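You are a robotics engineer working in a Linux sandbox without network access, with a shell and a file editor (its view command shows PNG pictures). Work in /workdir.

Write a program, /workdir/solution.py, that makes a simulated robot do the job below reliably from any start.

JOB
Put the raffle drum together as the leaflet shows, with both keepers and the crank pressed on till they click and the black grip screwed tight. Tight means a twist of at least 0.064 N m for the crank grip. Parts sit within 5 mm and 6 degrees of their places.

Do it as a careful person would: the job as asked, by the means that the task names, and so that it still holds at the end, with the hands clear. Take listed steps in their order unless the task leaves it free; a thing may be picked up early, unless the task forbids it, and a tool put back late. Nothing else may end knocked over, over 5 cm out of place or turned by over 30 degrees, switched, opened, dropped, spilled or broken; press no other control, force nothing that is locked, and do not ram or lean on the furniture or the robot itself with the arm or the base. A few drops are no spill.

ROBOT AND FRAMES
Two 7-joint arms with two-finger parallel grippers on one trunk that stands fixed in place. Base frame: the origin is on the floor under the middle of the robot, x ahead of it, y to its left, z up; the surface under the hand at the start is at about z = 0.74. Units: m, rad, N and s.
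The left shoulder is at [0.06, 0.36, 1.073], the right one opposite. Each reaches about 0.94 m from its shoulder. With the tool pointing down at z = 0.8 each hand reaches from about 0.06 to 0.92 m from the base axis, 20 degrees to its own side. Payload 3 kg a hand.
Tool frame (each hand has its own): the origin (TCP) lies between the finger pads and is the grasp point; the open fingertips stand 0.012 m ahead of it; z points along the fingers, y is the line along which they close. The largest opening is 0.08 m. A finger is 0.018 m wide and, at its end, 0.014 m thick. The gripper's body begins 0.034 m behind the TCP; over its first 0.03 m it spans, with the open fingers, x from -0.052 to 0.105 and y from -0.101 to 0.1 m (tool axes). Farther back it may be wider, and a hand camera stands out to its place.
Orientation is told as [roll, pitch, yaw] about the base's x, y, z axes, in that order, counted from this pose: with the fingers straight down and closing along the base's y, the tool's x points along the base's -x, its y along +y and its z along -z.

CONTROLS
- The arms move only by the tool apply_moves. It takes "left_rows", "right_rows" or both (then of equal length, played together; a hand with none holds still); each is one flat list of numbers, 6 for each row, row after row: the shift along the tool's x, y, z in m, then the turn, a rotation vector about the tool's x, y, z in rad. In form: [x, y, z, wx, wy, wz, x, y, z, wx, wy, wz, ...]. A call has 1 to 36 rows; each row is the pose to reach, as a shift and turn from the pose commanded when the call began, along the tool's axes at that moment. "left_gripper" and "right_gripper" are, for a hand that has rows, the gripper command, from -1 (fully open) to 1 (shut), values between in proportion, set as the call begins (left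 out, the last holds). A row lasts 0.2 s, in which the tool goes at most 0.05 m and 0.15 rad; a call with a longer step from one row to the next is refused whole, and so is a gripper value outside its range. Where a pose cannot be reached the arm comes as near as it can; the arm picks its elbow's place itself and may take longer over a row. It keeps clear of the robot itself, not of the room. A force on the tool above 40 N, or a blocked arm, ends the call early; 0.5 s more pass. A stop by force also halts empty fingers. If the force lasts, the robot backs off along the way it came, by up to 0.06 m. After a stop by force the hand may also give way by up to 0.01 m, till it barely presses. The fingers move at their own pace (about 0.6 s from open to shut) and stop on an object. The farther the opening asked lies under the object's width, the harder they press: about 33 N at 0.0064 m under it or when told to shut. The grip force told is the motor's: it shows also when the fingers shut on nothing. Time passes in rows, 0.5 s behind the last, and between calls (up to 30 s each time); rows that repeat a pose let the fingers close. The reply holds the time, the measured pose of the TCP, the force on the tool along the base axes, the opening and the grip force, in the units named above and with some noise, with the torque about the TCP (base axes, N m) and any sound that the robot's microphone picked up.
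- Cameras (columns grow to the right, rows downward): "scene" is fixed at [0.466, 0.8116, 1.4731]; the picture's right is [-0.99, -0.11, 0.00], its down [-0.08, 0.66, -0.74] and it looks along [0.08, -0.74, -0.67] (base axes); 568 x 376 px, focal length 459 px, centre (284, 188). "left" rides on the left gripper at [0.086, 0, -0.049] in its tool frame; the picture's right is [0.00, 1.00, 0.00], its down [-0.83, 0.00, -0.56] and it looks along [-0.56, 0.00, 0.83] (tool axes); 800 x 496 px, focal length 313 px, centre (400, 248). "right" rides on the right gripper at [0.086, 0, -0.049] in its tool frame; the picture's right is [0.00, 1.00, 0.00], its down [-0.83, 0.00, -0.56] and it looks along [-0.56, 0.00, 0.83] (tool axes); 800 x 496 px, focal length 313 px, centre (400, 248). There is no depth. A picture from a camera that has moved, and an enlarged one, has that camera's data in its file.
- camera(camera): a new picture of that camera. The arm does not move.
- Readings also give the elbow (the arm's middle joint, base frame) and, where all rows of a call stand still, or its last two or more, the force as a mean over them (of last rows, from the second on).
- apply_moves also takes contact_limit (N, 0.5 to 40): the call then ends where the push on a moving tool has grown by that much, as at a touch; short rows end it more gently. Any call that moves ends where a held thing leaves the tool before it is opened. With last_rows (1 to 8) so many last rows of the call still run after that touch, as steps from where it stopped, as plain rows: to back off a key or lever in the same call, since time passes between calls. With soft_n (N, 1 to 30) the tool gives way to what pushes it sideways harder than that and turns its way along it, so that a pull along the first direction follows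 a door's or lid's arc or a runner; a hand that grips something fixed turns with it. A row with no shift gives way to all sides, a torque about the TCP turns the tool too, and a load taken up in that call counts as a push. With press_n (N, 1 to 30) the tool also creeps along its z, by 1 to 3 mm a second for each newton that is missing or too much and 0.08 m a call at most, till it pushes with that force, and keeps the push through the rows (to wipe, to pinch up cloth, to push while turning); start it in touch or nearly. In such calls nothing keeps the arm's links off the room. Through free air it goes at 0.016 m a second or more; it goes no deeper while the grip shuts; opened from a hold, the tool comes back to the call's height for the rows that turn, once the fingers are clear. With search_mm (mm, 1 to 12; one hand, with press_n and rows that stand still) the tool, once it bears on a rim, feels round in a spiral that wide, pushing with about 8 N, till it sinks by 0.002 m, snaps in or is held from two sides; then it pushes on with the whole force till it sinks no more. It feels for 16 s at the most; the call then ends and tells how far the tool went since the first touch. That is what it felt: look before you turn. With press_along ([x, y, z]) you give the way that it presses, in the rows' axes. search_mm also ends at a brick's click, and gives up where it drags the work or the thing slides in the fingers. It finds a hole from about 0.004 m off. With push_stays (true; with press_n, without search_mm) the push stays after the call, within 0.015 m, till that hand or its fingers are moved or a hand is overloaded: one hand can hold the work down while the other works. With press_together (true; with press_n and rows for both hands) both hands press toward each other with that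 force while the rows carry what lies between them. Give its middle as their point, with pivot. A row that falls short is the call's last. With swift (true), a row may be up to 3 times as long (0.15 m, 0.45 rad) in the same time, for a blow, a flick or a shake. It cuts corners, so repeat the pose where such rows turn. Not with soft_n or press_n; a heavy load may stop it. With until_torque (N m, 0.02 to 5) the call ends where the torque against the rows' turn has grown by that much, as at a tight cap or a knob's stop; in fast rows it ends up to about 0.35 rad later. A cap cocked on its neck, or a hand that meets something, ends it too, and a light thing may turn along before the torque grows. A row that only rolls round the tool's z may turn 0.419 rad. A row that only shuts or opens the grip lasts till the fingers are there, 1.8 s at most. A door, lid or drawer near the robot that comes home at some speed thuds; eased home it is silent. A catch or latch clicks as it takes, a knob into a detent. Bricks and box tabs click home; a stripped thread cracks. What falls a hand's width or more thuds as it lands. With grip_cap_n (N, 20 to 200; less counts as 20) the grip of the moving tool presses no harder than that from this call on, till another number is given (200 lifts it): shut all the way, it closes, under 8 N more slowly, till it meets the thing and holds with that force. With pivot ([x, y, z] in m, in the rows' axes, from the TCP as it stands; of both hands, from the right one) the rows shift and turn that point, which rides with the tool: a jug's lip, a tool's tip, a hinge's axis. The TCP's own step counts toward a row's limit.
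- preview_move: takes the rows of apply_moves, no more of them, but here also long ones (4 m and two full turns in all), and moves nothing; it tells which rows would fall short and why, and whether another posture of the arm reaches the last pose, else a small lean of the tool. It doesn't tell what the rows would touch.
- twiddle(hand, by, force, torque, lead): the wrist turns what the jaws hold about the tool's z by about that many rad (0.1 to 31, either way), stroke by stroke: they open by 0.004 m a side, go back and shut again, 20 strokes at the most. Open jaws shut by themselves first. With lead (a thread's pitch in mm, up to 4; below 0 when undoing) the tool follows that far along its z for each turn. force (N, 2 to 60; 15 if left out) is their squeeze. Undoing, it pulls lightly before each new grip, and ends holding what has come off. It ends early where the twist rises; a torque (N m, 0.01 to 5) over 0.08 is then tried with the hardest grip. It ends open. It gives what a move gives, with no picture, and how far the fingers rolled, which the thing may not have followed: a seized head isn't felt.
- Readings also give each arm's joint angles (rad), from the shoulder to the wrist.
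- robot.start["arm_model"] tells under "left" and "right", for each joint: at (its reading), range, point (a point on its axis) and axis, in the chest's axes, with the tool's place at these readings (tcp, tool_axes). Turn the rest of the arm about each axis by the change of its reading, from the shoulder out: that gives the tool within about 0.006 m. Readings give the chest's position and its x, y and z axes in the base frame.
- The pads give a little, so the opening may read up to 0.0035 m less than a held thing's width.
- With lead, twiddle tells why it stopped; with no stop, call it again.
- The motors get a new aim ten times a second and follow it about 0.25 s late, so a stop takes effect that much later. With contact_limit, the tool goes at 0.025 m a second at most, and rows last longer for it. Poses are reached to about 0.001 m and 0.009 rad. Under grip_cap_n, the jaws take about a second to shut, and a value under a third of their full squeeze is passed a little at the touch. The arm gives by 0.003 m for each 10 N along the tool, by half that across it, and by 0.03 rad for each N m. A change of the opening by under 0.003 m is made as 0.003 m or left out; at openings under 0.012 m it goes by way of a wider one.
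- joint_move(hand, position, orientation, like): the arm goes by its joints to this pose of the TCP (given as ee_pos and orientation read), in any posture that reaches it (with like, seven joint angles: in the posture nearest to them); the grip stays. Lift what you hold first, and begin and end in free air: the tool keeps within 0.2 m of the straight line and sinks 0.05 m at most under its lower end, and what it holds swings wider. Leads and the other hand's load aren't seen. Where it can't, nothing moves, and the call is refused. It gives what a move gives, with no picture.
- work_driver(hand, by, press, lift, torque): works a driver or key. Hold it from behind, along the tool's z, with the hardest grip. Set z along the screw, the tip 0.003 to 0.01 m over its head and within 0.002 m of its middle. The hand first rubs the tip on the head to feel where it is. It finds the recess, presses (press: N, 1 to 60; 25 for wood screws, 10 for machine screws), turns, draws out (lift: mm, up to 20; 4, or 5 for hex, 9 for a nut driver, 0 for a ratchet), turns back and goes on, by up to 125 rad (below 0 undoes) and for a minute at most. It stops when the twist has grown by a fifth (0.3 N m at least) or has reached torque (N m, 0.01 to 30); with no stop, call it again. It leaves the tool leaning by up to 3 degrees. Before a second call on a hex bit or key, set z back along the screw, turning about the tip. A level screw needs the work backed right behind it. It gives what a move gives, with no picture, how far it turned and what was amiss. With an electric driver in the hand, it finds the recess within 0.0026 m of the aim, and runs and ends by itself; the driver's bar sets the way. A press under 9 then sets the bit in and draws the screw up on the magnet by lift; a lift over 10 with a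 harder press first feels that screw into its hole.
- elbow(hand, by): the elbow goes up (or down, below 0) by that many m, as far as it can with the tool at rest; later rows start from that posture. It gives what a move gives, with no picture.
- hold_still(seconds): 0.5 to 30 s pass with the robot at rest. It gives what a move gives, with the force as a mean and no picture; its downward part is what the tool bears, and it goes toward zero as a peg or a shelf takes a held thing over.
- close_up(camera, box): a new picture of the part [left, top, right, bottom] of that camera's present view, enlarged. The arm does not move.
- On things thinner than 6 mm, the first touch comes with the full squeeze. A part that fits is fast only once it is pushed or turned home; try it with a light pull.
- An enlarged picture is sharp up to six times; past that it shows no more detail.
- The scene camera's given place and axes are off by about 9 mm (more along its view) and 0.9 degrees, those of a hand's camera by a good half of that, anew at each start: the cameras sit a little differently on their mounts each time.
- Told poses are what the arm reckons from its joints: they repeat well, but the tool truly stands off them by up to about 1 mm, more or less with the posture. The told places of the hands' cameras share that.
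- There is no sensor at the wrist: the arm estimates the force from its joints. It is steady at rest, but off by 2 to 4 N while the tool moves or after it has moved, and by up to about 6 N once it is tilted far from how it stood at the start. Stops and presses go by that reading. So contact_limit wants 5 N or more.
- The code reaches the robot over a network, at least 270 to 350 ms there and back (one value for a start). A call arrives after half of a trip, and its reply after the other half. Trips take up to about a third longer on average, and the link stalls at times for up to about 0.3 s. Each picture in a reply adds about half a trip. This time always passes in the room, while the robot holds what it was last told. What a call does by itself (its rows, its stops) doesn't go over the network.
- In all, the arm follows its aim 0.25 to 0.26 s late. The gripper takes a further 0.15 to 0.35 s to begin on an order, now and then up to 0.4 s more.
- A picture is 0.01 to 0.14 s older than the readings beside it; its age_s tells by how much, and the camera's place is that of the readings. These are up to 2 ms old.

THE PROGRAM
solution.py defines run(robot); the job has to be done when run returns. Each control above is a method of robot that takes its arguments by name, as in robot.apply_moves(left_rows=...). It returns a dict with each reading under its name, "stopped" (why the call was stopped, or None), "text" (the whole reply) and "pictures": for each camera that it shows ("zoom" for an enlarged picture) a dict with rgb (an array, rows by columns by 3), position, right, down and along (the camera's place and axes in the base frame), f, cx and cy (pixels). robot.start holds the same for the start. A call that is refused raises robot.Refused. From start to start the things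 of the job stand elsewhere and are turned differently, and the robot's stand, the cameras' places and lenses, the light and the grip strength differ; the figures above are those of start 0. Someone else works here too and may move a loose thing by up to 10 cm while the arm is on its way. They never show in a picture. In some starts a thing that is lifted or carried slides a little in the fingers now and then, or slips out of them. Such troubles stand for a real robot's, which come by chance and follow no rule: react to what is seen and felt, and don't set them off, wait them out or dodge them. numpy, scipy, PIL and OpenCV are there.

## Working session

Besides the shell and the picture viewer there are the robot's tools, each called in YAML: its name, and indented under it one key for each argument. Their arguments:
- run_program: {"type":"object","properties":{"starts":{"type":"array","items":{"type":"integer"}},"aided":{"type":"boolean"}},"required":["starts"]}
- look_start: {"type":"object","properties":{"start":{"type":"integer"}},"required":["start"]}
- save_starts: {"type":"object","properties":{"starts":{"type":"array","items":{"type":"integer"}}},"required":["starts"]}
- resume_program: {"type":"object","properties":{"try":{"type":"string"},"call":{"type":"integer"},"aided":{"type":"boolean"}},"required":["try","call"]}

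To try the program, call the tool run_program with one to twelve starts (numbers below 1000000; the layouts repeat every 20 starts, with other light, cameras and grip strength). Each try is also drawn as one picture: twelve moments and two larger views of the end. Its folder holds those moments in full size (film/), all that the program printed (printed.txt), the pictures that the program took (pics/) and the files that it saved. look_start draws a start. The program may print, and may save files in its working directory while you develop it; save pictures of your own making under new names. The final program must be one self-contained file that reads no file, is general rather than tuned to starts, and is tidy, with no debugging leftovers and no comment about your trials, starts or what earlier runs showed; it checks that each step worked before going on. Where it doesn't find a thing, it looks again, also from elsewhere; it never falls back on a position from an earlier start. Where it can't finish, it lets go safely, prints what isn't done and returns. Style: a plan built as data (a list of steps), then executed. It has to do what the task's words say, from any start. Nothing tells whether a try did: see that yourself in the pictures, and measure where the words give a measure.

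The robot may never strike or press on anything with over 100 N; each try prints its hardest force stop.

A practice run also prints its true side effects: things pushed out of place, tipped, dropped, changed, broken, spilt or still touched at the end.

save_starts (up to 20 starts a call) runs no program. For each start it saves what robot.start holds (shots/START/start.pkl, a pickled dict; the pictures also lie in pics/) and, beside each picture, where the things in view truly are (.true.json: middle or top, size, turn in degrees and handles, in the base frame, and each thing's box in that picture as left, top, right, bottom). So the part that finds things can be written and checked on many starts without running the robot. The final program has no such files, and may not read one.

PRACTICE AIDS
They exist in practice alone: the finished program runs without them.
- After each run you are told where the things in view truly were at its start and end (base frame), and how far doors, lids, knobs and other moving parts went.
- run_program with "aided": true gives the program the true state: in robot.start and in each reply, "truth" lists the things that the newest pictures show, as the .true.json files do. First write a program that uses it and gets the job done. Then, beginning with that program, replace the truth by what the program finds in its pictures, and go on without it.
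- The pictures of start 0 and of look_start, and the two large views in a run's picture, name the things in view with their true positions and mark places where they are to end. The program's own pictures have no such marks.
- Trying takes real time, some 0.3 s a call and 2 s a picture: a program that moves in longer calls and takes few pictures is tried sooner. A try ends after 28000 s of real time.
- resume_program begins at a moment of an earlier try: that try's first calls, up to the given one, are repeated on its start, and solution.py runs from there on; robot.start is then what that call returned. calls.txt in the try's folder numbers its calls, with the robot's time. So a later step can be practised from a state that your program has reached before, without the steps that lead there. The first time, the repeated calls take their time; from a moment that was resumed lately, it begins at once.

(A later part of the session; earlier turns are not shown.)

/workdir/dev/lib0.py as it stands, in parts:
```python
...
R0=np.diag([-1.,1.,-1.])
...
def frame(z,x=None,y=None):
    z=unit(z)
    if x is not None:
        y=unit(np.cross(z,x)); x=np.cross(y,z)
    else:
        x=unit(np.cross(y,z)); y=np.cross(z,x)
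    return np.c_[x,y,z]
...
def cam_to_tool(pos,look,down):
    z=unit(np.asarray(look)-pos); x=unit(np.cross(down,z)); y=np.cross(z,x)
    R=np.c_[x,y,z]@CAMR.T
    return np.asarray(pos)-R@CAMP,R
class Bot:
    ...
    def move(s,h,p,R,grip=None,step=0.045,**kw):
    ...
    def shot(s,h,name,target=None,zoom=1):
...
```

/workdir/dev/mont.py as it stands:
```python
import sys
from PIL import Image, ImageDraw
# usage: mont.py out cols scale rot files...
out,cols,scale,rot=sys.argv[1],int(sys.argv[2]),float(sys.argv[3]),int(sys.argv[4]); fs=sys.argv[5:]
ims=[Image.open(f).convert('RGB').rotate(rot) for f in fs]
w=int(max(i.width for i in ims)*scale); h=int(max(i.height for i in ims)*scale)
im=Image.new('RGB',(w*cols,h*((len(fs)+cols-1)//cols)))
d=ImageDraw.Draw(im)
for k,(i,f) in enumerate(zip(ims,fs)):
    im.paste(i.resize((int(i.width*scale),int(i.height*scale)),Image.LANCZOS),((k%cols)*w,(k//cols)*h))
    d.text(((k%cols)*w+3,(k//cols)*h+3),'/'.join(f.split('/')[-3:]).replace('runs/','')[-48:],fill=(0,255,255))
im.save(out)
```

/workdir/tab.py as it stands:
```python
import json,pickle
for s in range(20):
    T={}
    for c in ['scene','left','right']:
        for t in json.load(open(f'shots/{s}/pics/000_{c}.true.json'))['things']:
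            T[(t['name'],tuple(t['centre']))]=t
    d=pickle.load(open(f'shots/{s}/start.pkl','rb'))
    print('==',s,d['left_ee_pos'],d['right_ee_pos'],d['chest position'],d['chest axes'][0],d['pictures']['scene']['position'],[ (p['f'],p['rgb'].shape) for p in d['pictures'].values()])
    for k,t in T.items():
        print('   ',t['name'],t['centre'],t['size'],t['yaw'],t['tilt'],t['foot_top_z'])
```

View /workdir/pics/a.png

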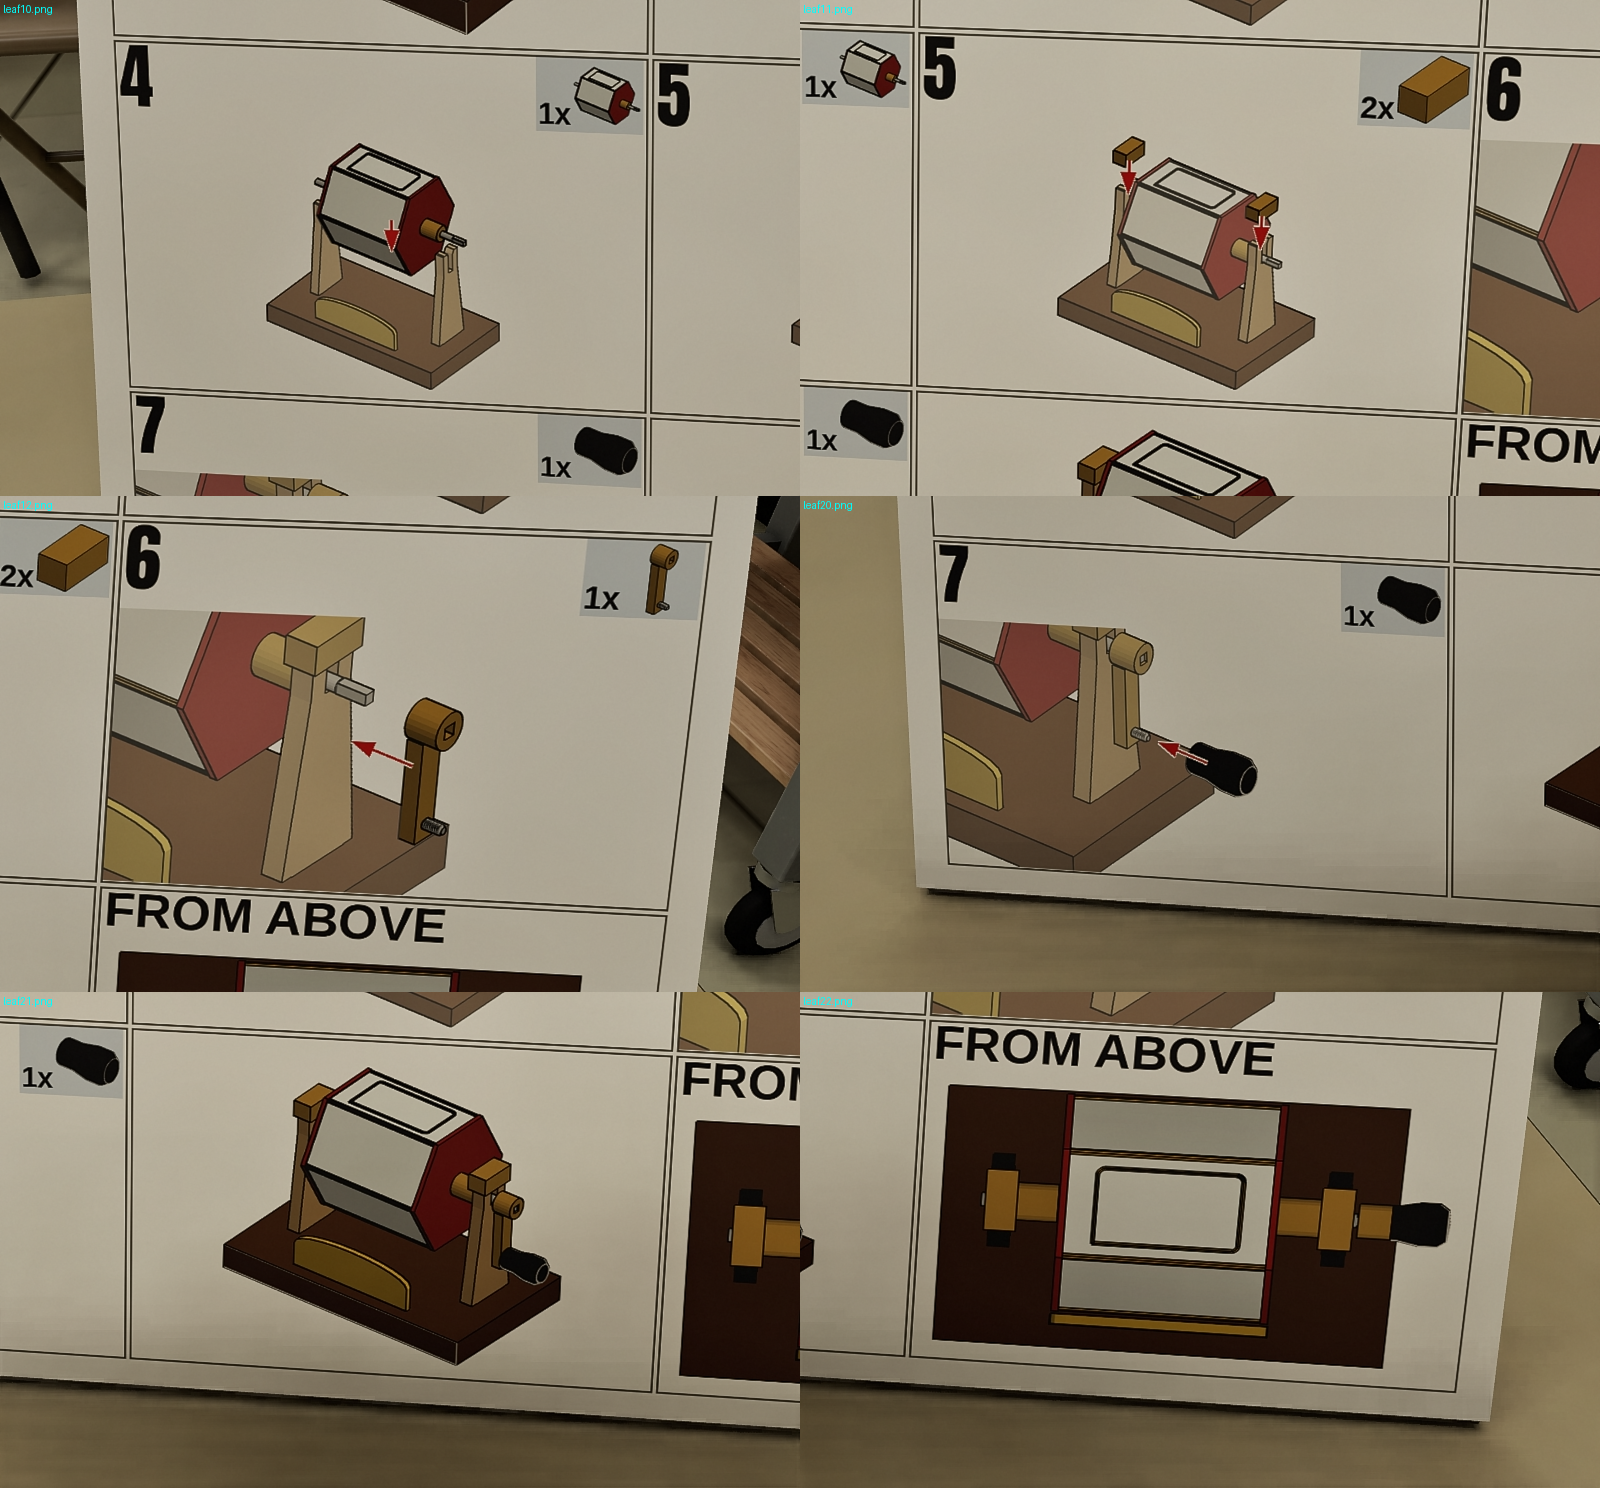

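View /workdir/pics/b.png

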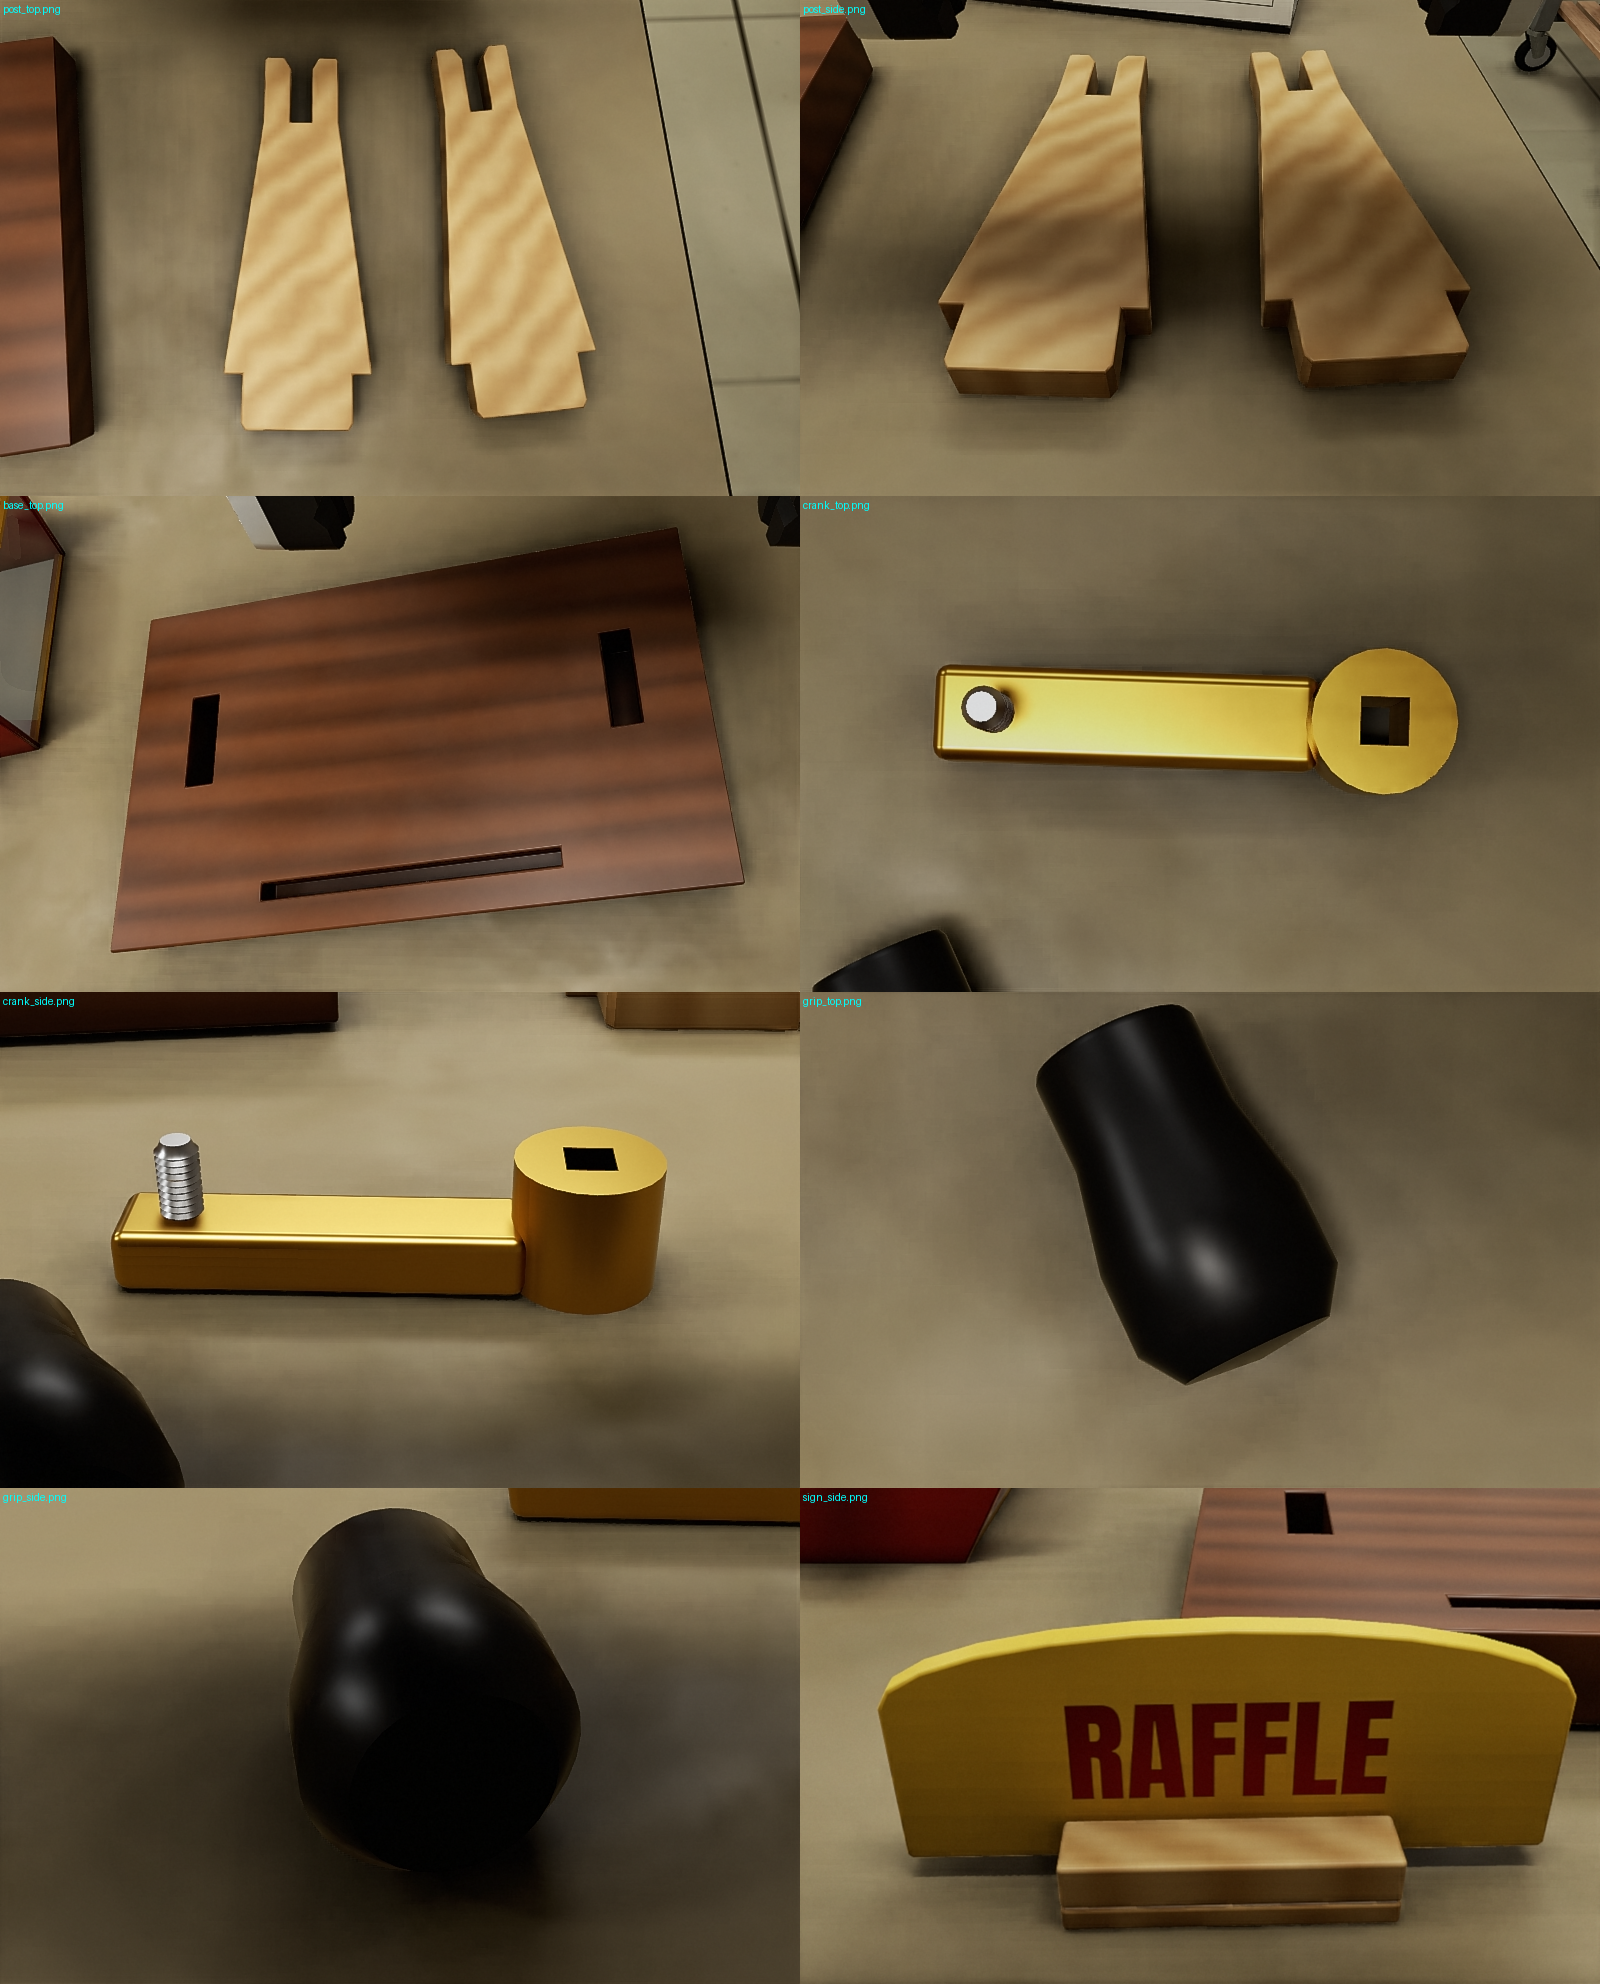

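View /workdir/pics/c.png

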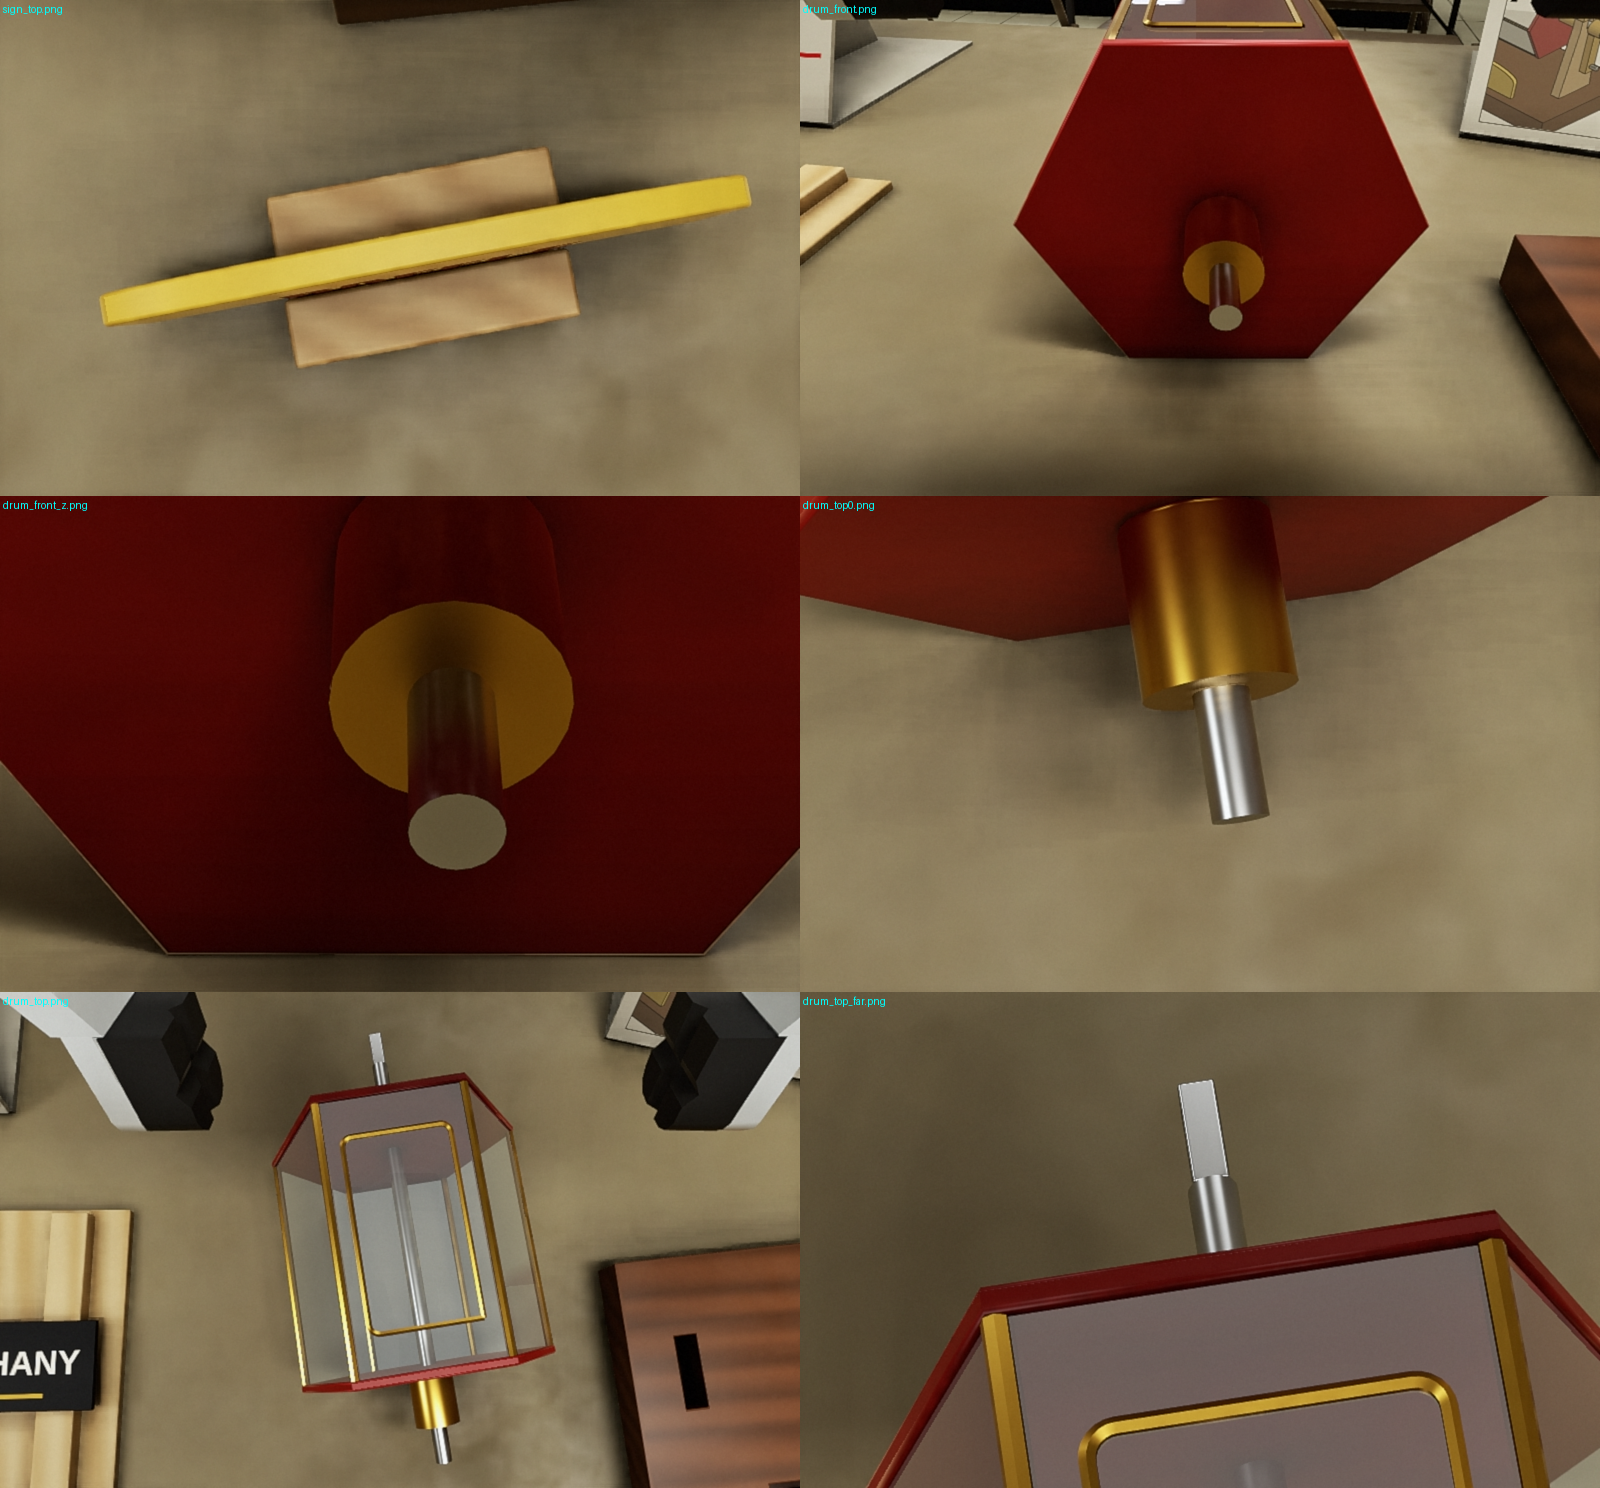

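```bash
cd /workdir
cat dev/lib0.py > solution.py; cat >> solution.py <<'E'
def run(robot):
    b=Bot(robot)
    def view(h,name,pos,look,down,zoom):
        p,R=cam_to_tool(np.array(pos),look,down)
        b.move(h,p,R); b.shot(h,name,look,zoom)
    def truth(n): return [t for t in b.last['truth'] if t['name']==n]
    def rel(h,row,n=1,**kw):
        b.last=robot.apply_moves(**{h+'_rows':list(row)*n},**kw); r=b.last
        print(row,r['clock'],r[h+'_ee_pos'],r[h+'_orientation'],r[h+'_ft_force'],r[h+'_torque'],r[h+'_width'],r[h+'_finger_force'],r['stopped'])
    for d in [0,0,.0002,.0002,.0002,.0002,-.0002,-.0002,-.0002,-.0002,0.001,-0.001,0.01,-0.01]:
        rel('right',[d,0,0,0,0,0])
    for d in [.002,.002,.002,.002,-.002,-.002,-.002,-.002,.02,-.02]:
        rel('right',[0,0,0,d,d,d])
    b.move('left',[0.5,0.15,1.0],R0)
    b.move('right',[0.5,-0.15,1.0],frame([0,0,-1],x=[0,-1,0]))
    view('right','hand_side',[0.5,-0.20,1.05],[0.5,0.15,1.05],[0,0,1],1.6)
    b.shot('right','hand_side_z',[0.5,0.15,1.01],6)
    b.move('left',[0.5,0.15,1.0],frame([0,0,-1],x=[0,1,0]))
    b.shot('right','hand_front',[0.5,0.15,1.05],1.6)
    b.shot('right','hand_front_z',[0.5,0.15,1.01],6)
    b.move('right',[0.5,-0.2,1.0],R0)
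    t=truth('ticket drum')[0]; print(t)
    a=np.radians(t['yaw']); u=np.array([np.cos(a),np.sin(a),0])
    hub=np.array(t['centre'])+u*(0.1115-0.018-0.012)
    R=frame(-u*0.707+[0,0,-0.707],x=[0,0,1])
    b.move('left',hub-R[:,2]*0.08,R,grip=-0.2)
    print(truth('ticket drum'))
    b.move('left',hub,R,contact_limit=6)
    b.shot('left','g0')
    rel('left',[0]*6,5)
    rel('left',[0]*6,5,left_gripper=1)
    b.shot('left','g1')
    b.move('left',hub+[0,0,0.03],R,step=0.01)
    rel('left',[0]*6,5)
    b.shot('left','g2')
    print(truth('ticket drum'))
    robot.close_up(camera='scene',box=[20,200,280,376])
    b.last=robot.hold_still(seconds=10); print(b.last['text'])
    b.shot('left','g3')
    print(truth('ticket drum'))
    b.move('left',hub,R,step=0.01)
    rel('left',[0]*6,5,left_gripper=-0.2)
    b.move('left',hub-R[:,2]*0.08,R)
E
```

```text
(no output)
```

run_program:
  starts: [0]
  aided: true

```text
start 0: the program ran to its end; ended at 76 s after 48 calls; force stops 0; side effects: none; picture: runs/004_start0/film.png
truly, at the start (base frame, m): raffle base middle [0.691, 0.147, 0.753], turned -84.0 degrees; forked post middle [0.702, -0.063, 0.746], turned -2.0 degrees; forked post middle [0.704, -0.141, 0.746], turned 4.0 degrees; ticket drum middle [0.76, 0.396, 0.795], turned -171.0 degrees; raffle sign middle [0.552, 0.244, 0.768], turned -79.0 degrees; brass keeper middle [0.488, 0.117, 0.748], turned -15.0 degrees; brass keeper middle [0.49, 0.349, 0.748], turned 8.0 degrees; drum crank middle [0.539, 0.004, 0.75], turned 87.0 degrees; crank grip middle [0.487, 0.04, 0.752], turned 25.0 degrees; sign rest middle [0.552, 0.244, 0.747], turned -79.0 degrees; number card middle [0.506, 0.601, 0.754], turned -92.0 degrees; number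 card middle [0.588, 0.601, 0.754], turned -89.0 degrees; number card middle [0.506, 0.669, 0.754], turned -90.0 degrees
truly, at the end (base frame, m): raffle base middle [0.691, 0.147, 0.753], turned -84.0 degrees; forked post middle [0.702, -0.063, 0.746], turned -2.0 degrees; forked post middle [0.704, -0.141, 0.746], turned 4.0 degrees; ticket drum middle [0.763, 0.397, 0.795], turned -171.0 degrees; raffle sign middle [0.552, 0.244, 0.768], turned -79.0 degrees; brass keeper middle [0.488, 0.117, 0.748], turned -15.0 degrees; brass keeper middle [0.49, 0.349, 0.748], turned 8.0 degrees; drum crank middle [0.539, 0.004, 0.75], turned 87.0 degrees; crank grip middle [0.487, 0.04, 0.752], turned 25.0 degrees; sign rest middle [0.552, 0.244, 0.747], turned -79.0 degrees; card rest middle [0.629, 0.635, 0.746], turned -90.0 degrees; heading card middle [0.695, 0.635, 0.754], turned -89.0 degrees
] err [ 0.0002  0.     -0.0001] 0.0042 None [-1.3, -1.6, -1.6] []
move right [ 0.5 -0.2  1. ] err [ 0.0006  0.     -0.0002] 0.0022 None [0.1, 0.6, 0.6] []
{'name': 'ticket drum', 'centre': [0.76, 0.396, 0.795], 'size': [0.11, 0.127, 0.223], 'yaw': -171.0, 'tilt': 90, 'foot_top_z': [0.74, 0.85]}
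move left [0.6236 0.3744 0.8516] err [ 0.0015 -0.0004  0.0007] 0.0076 None [-0.8, -2.8, 0.8] []
[{'name': 'ticket drum', 'centre': [0.76, 0.396, 0.795], 'size': [0.11, 0.127, 0.223], 'yaw': -171.0, 'tilt': 90, 'foot_top_z': [0.74, 0.85]}]
move left [0.6795 0.3833 0.795 ] err [-0.001   0.     -0.0004] 0.0022 None [-0.9, -2.2, -0.8] []
[0, 0, 0, 0, 0, 0] 51.9 [0.6785, 0.3833, 0.7946] [0.002, 0.787, -2.986] [-1.0, -2.0, -1.1] [0.1, -0.09, 0.11] 0.0479 0.1 None
[0, 0, 0, 0, 0, 0] 54.1 [0.6785, 0.3832, 0.7947] [0.002, 0.78, -2.985] [-0.9, -1.5, -0.6] [0.15, 0.0, 0.1] 0.022 33.0 None
move left [0.6795 0.3833 0.825 ] err [-0.0006  0.     -0.0009] 0.0055 None [-1.8, -1.4, -5.0] []
[0, 0, 0, 0, 0, 0] 58.4 [0.6789, 0.3832, 0.8246] [0.002, 0.785, -2.978] [-2.6, -1.7, -5.3] [0.1, -0.2, 0.03] 0.022 33.1 None
[{'name': 'ticket drum', 'centre': [0.762, 0.397, 0.825], 'size': [0.11, 0.127, 0.223], 'yaw': 4.0, 'tilt': 90, 'foot_top_z': [0.77, 0.881]}]
clock: 70.5
left_ee_pos: [0.6789, 0.3832, 0.8246]
left_orientation: [0.002, 0.785, -2.978]
left_ft_force: [-2.8, -1.8, -5.4]
left_mean force: [-2.62, -1.71, -5.3]
left_torque: [0.09, -0.23, 0.05]
left_width: 0.022
left_finger_force: 33.3
left_joint angles: [-0.145, 0.567, 0.07, 1.963, -2.702, 0.192, -0.403]
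left_elbow: [0.2981, 0.3891, 1.295]
right_ee_pos: [0.5004, -0.1999, 0.9997]
right_orientation: [0.001, -0.002, 0.002]
right_ft_force: [0.9, -2.6, -0.1]
right_mean force: [0.87, -2.64, -0.1]
right_torque: [0.29, 0.08, 0.09]
right_width: 0.0801
right_finger_force: 0.0
right_joint angles: [0.009, -0.15, 0.337, 2.431, 0.068, 0.852, 0.295]
right_elbow: [0.0889, -0.332, 1.397]
chest position: [0.0003, -0.0, 1.073]
chest axes: [[1.0, 0.0, -0.0001], [0.0, 1.0, 0.0], [0.0001, 0.0, 1.0]]
[{'name': 'ticket drum', 'centre': [0.762, 0.397, 0.825], 'size': [0.11, 0.127, 0.223], 'yaw': -163.0, 'tilt': 90, 'foot_top_z': [0.77, 0.88]}]
move left [0.6795 0.3833 0.795 ] err [-0.      0.0004  0.0005] 0.008 None [-1.0, -2.5, -2.8] []
[0, 0, 0, 0, 0, 0] 74.9 [0.68, 0.3836, 0.7952] [-0.011, 0.787, -2.995] [-1.9, -1.5, -0.9] [0.21, -0.25, -0.01] 0.0479 0.1 None
move left [0.6236 0.3744 0.8516] err [-0.0002  0.0004 -0.0011] 0.004 None [-1.9, -1.3, -2.7] []
```

```bash
cd /workdir/runs/004_start0; head -28 printed.txt | cut -c1-130; python3 ../../dev/mont.py ../../pics/a.png 2 1 180 hand_side.png hand_side_z.png hand_front.png hand_front_z.png g1.png g3.png
```

```text
[0, 0, 0, 0, 0, 0] 0.9 [0.5491, -0.1261, 1.0002] [0.0, 0.0, 0.0] [0.1, 0.1, 0.1] [-0.01, 0.0, -0.01] 0.0801 0.1 None
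[0, 0, 0, 0, 0, 0] 1.9 [0.5491, -0.1261, 1.0003] [0.0, 0.0, 0.0] [0.1, -0.1, 0.0] [0.0, 0.01, 0.0] 0.0801 0.0 None
[0.0002, 0, 0, 0, 0, 0] 3.0 [0.5491, -0.1261, 1.0003] [0.0, 0.0, 0.0] [-0.1, 0.0, 0.0] [0.0, 0.0, 0.0] 0.0801 0.1 None
[0.0002, 0, 0, 0, 0, 0] 4.1 [0.5491, -0.1261, 1.0003] [0.0, 0.0, 0.0] [-0.1, 0.2, 0.1] [-0.02, -0.01, 0.0] 0.0801 0.1 None
[0.0002, 0, 0, 0, 0, 0] 5.1 [0.5491, -0.1261, 1.0003] [0.0, 0.0, 0.0] [-0.1, 0.0, 0.1] [-0.01, -0.01, 0.0] 0.0801 0.0 None
[0.0002, 0, 0, 0, 0, 0] 6.1 [0.5485, -0.1264, 1.0005] [0.0, 0.0, -0.002] [0.1, -1.2, -0.3] [0.13, -0.01, -0.02] 0.0801 0.2 None
[-0.0002, 0, 0, 0, 0, 0] 7.2 [0.5486, -0.1264, 1.0005] [0.0, 0.0, -0.002] [0.2, -1.2, -0.4] [0.14, 0.01, -0.01] 0.0801 0.0 None
[-0.0002, 0, 0, 0, 0, 0] 8.2 [0.5495, -0.1263, 1.0006] [0.0, -0.002, -0.002] [-1.3, -0.2, 0.0] [0.03, -0.15, -0.01] 0.0801 0.0 Non
[-0.0002, 0, 0, 0, 0, 0] 9.2 [0.549, -0.1263, 1.0007] [0.0, 0.0, -0.002] [-1.7, 1.2, -0.4] [-0.12, -0.18, 0.01] 0.0801 0.1 None
[-0.0002, 0, 0, 0, 0, 0] 10.3 [0.549, -0.1263, 1.0007] [0.0, 0.0, -0.002] [-1.6, 1.2, -0.5] [-0.11, -0.18, 0.01] 0.0801 0.0 None
[0.001, 0, 0, 0, 0, 0] 11.3 [0.5476, -0.1264, 1.0003] [0.0, 0.0, -0.002] [0.8, -0.5, -1.5] [0.06, 0.06, -0.02] 0.0801 0.1 None
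[-0.001, 0, 0, 0, 0, 0] 12.3 [0.5494, -0.1264, 1.0001] [0.0, 0.0, -0.002] [1.3, -1.2, -0.1] [0.11, 0.1, -0.02] 0.0801 0.0 None
[0.01, 0, 0, 0, 0, 0] 13.4 [0.5397, -0.1268, 0.9997] [0.0, -0.002, 0.0] [1.7, -2.8, 0.9] [0.31, 0.15, 0.04] 0.0801 0.0 None
[-0.01, 0, 0, 0, 0, 0] 14.4 [0.5492, -0.1259, 1.0001] [0.0, 0.0, -0.002] [-0.5, -1.7, -0.7] [0.14, -0.09, 0.0] 0.0801 0.0 None
[0, 0, 0, 0.002, 0.002, 0.002] 15.4 [0.5491, -0.126, 1.0] [0.0, 0.0, -0.002] [-0.8, -0.8, -1.0] [0.05, -0.12, 0.0] 0.0801 0.0 None
[0, 0, 0, 0.002, 0.002, 0.002] 16.5 [0.5491, -0.126, 0.9999] [0.0, 0.0, -0.002] [-1.0, -0.7, -1.0] [0.04, -0.14, 0.0] 0.0801 0.2 N
[0, 0, 0, 0.002, 0.002, 0.002] 17.5 [0.5492, -0.1259, 1.0004] [-0.005, 0.004, -0.007] [-0.9, -1.3, 0.3] [0.12, -0.11, 0.01] 0.0801
[0, 0, 0, 0.002, 0.002, 0.002] 18.5 [0.5492, -0.126, 1.0003] [-0.005, 0.004, -0.007] [-0.9, -1.2, 0.4] [0.1, -0.12, 0.01] 0.0801 0
[0, 0, 0, -0.002, -0.002, -0.002] 19.6 [0.5492, -0.1261, 1.0003] [-0.005, 0.004, -0.007] [-0.7, -1.3, 0.4] [0.11, -0.1, 0.01] 0.08
[0, 0, 0, -0.002, -0.002, -0.002] 20.6 [0.5492, -0.1261, 1.0003] [-0.005, 0.004, -0.007] [-0.8, -1.1, 0.3] [0.1, -0.1, 0.02] 0.080
[0, 0, 0, -0.002, -0.002, -0.002] 21.6 [0.5492, -0.126, 1.0003] [-0.005, 0.004, -0.007] [-1.0, -1.1, 0.3] [0.09, -0.12, 0.02] 0.08
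[0, 0, 0, -0.002, -0.002, -0.002] 22.7 [0.5492, -0.1261, 0.9999] [0.0, 0.0, -0.002] [0.8, -2.9, -0.6] [0.28, 0.04, -0.01] 0.0801 0
[0, 0, 0, 0.02, 0.02, 0.02] 23.8 [0.5492, -0.1258, 1.0] [-0.019, 0.014, -0.019] [0.0, -1.4, -1.2] [0.19, -0.01, -0.03] 0.0801 0.0 
[0, 0, 0, -0.02, -0.02, -0.02] 24.8 [0.5489, -0.1261, 0.9999] [0.0, 0.0, 0.0] [0.4, -1.2, 0.2] [0.15, 0.0, -0.04] 0.0801 0.1 None
move left [0.5  0.15 1.  ] err [-0.0003  0.0003  0.    ] 0.002 None [-0.6, -0.1, 0.3] []
move right [ 0.5  -0.15  1.  ] err [ 0.0005 -0.0006  0.0003] 0.0059 None [1.6, -1.4, -0.3] []
move right [ 0.5    -0.1111  1.0935] err [ 0.0003  0.0007 -0.    ] 0.0078 None [-1.1, -3.4, -4.5] []
move left [0.5  0.15 1.  ] err [ 0.0002  0.     -0.0001] 0.0042 None [-1.3, -1.6, -1.6] []
```

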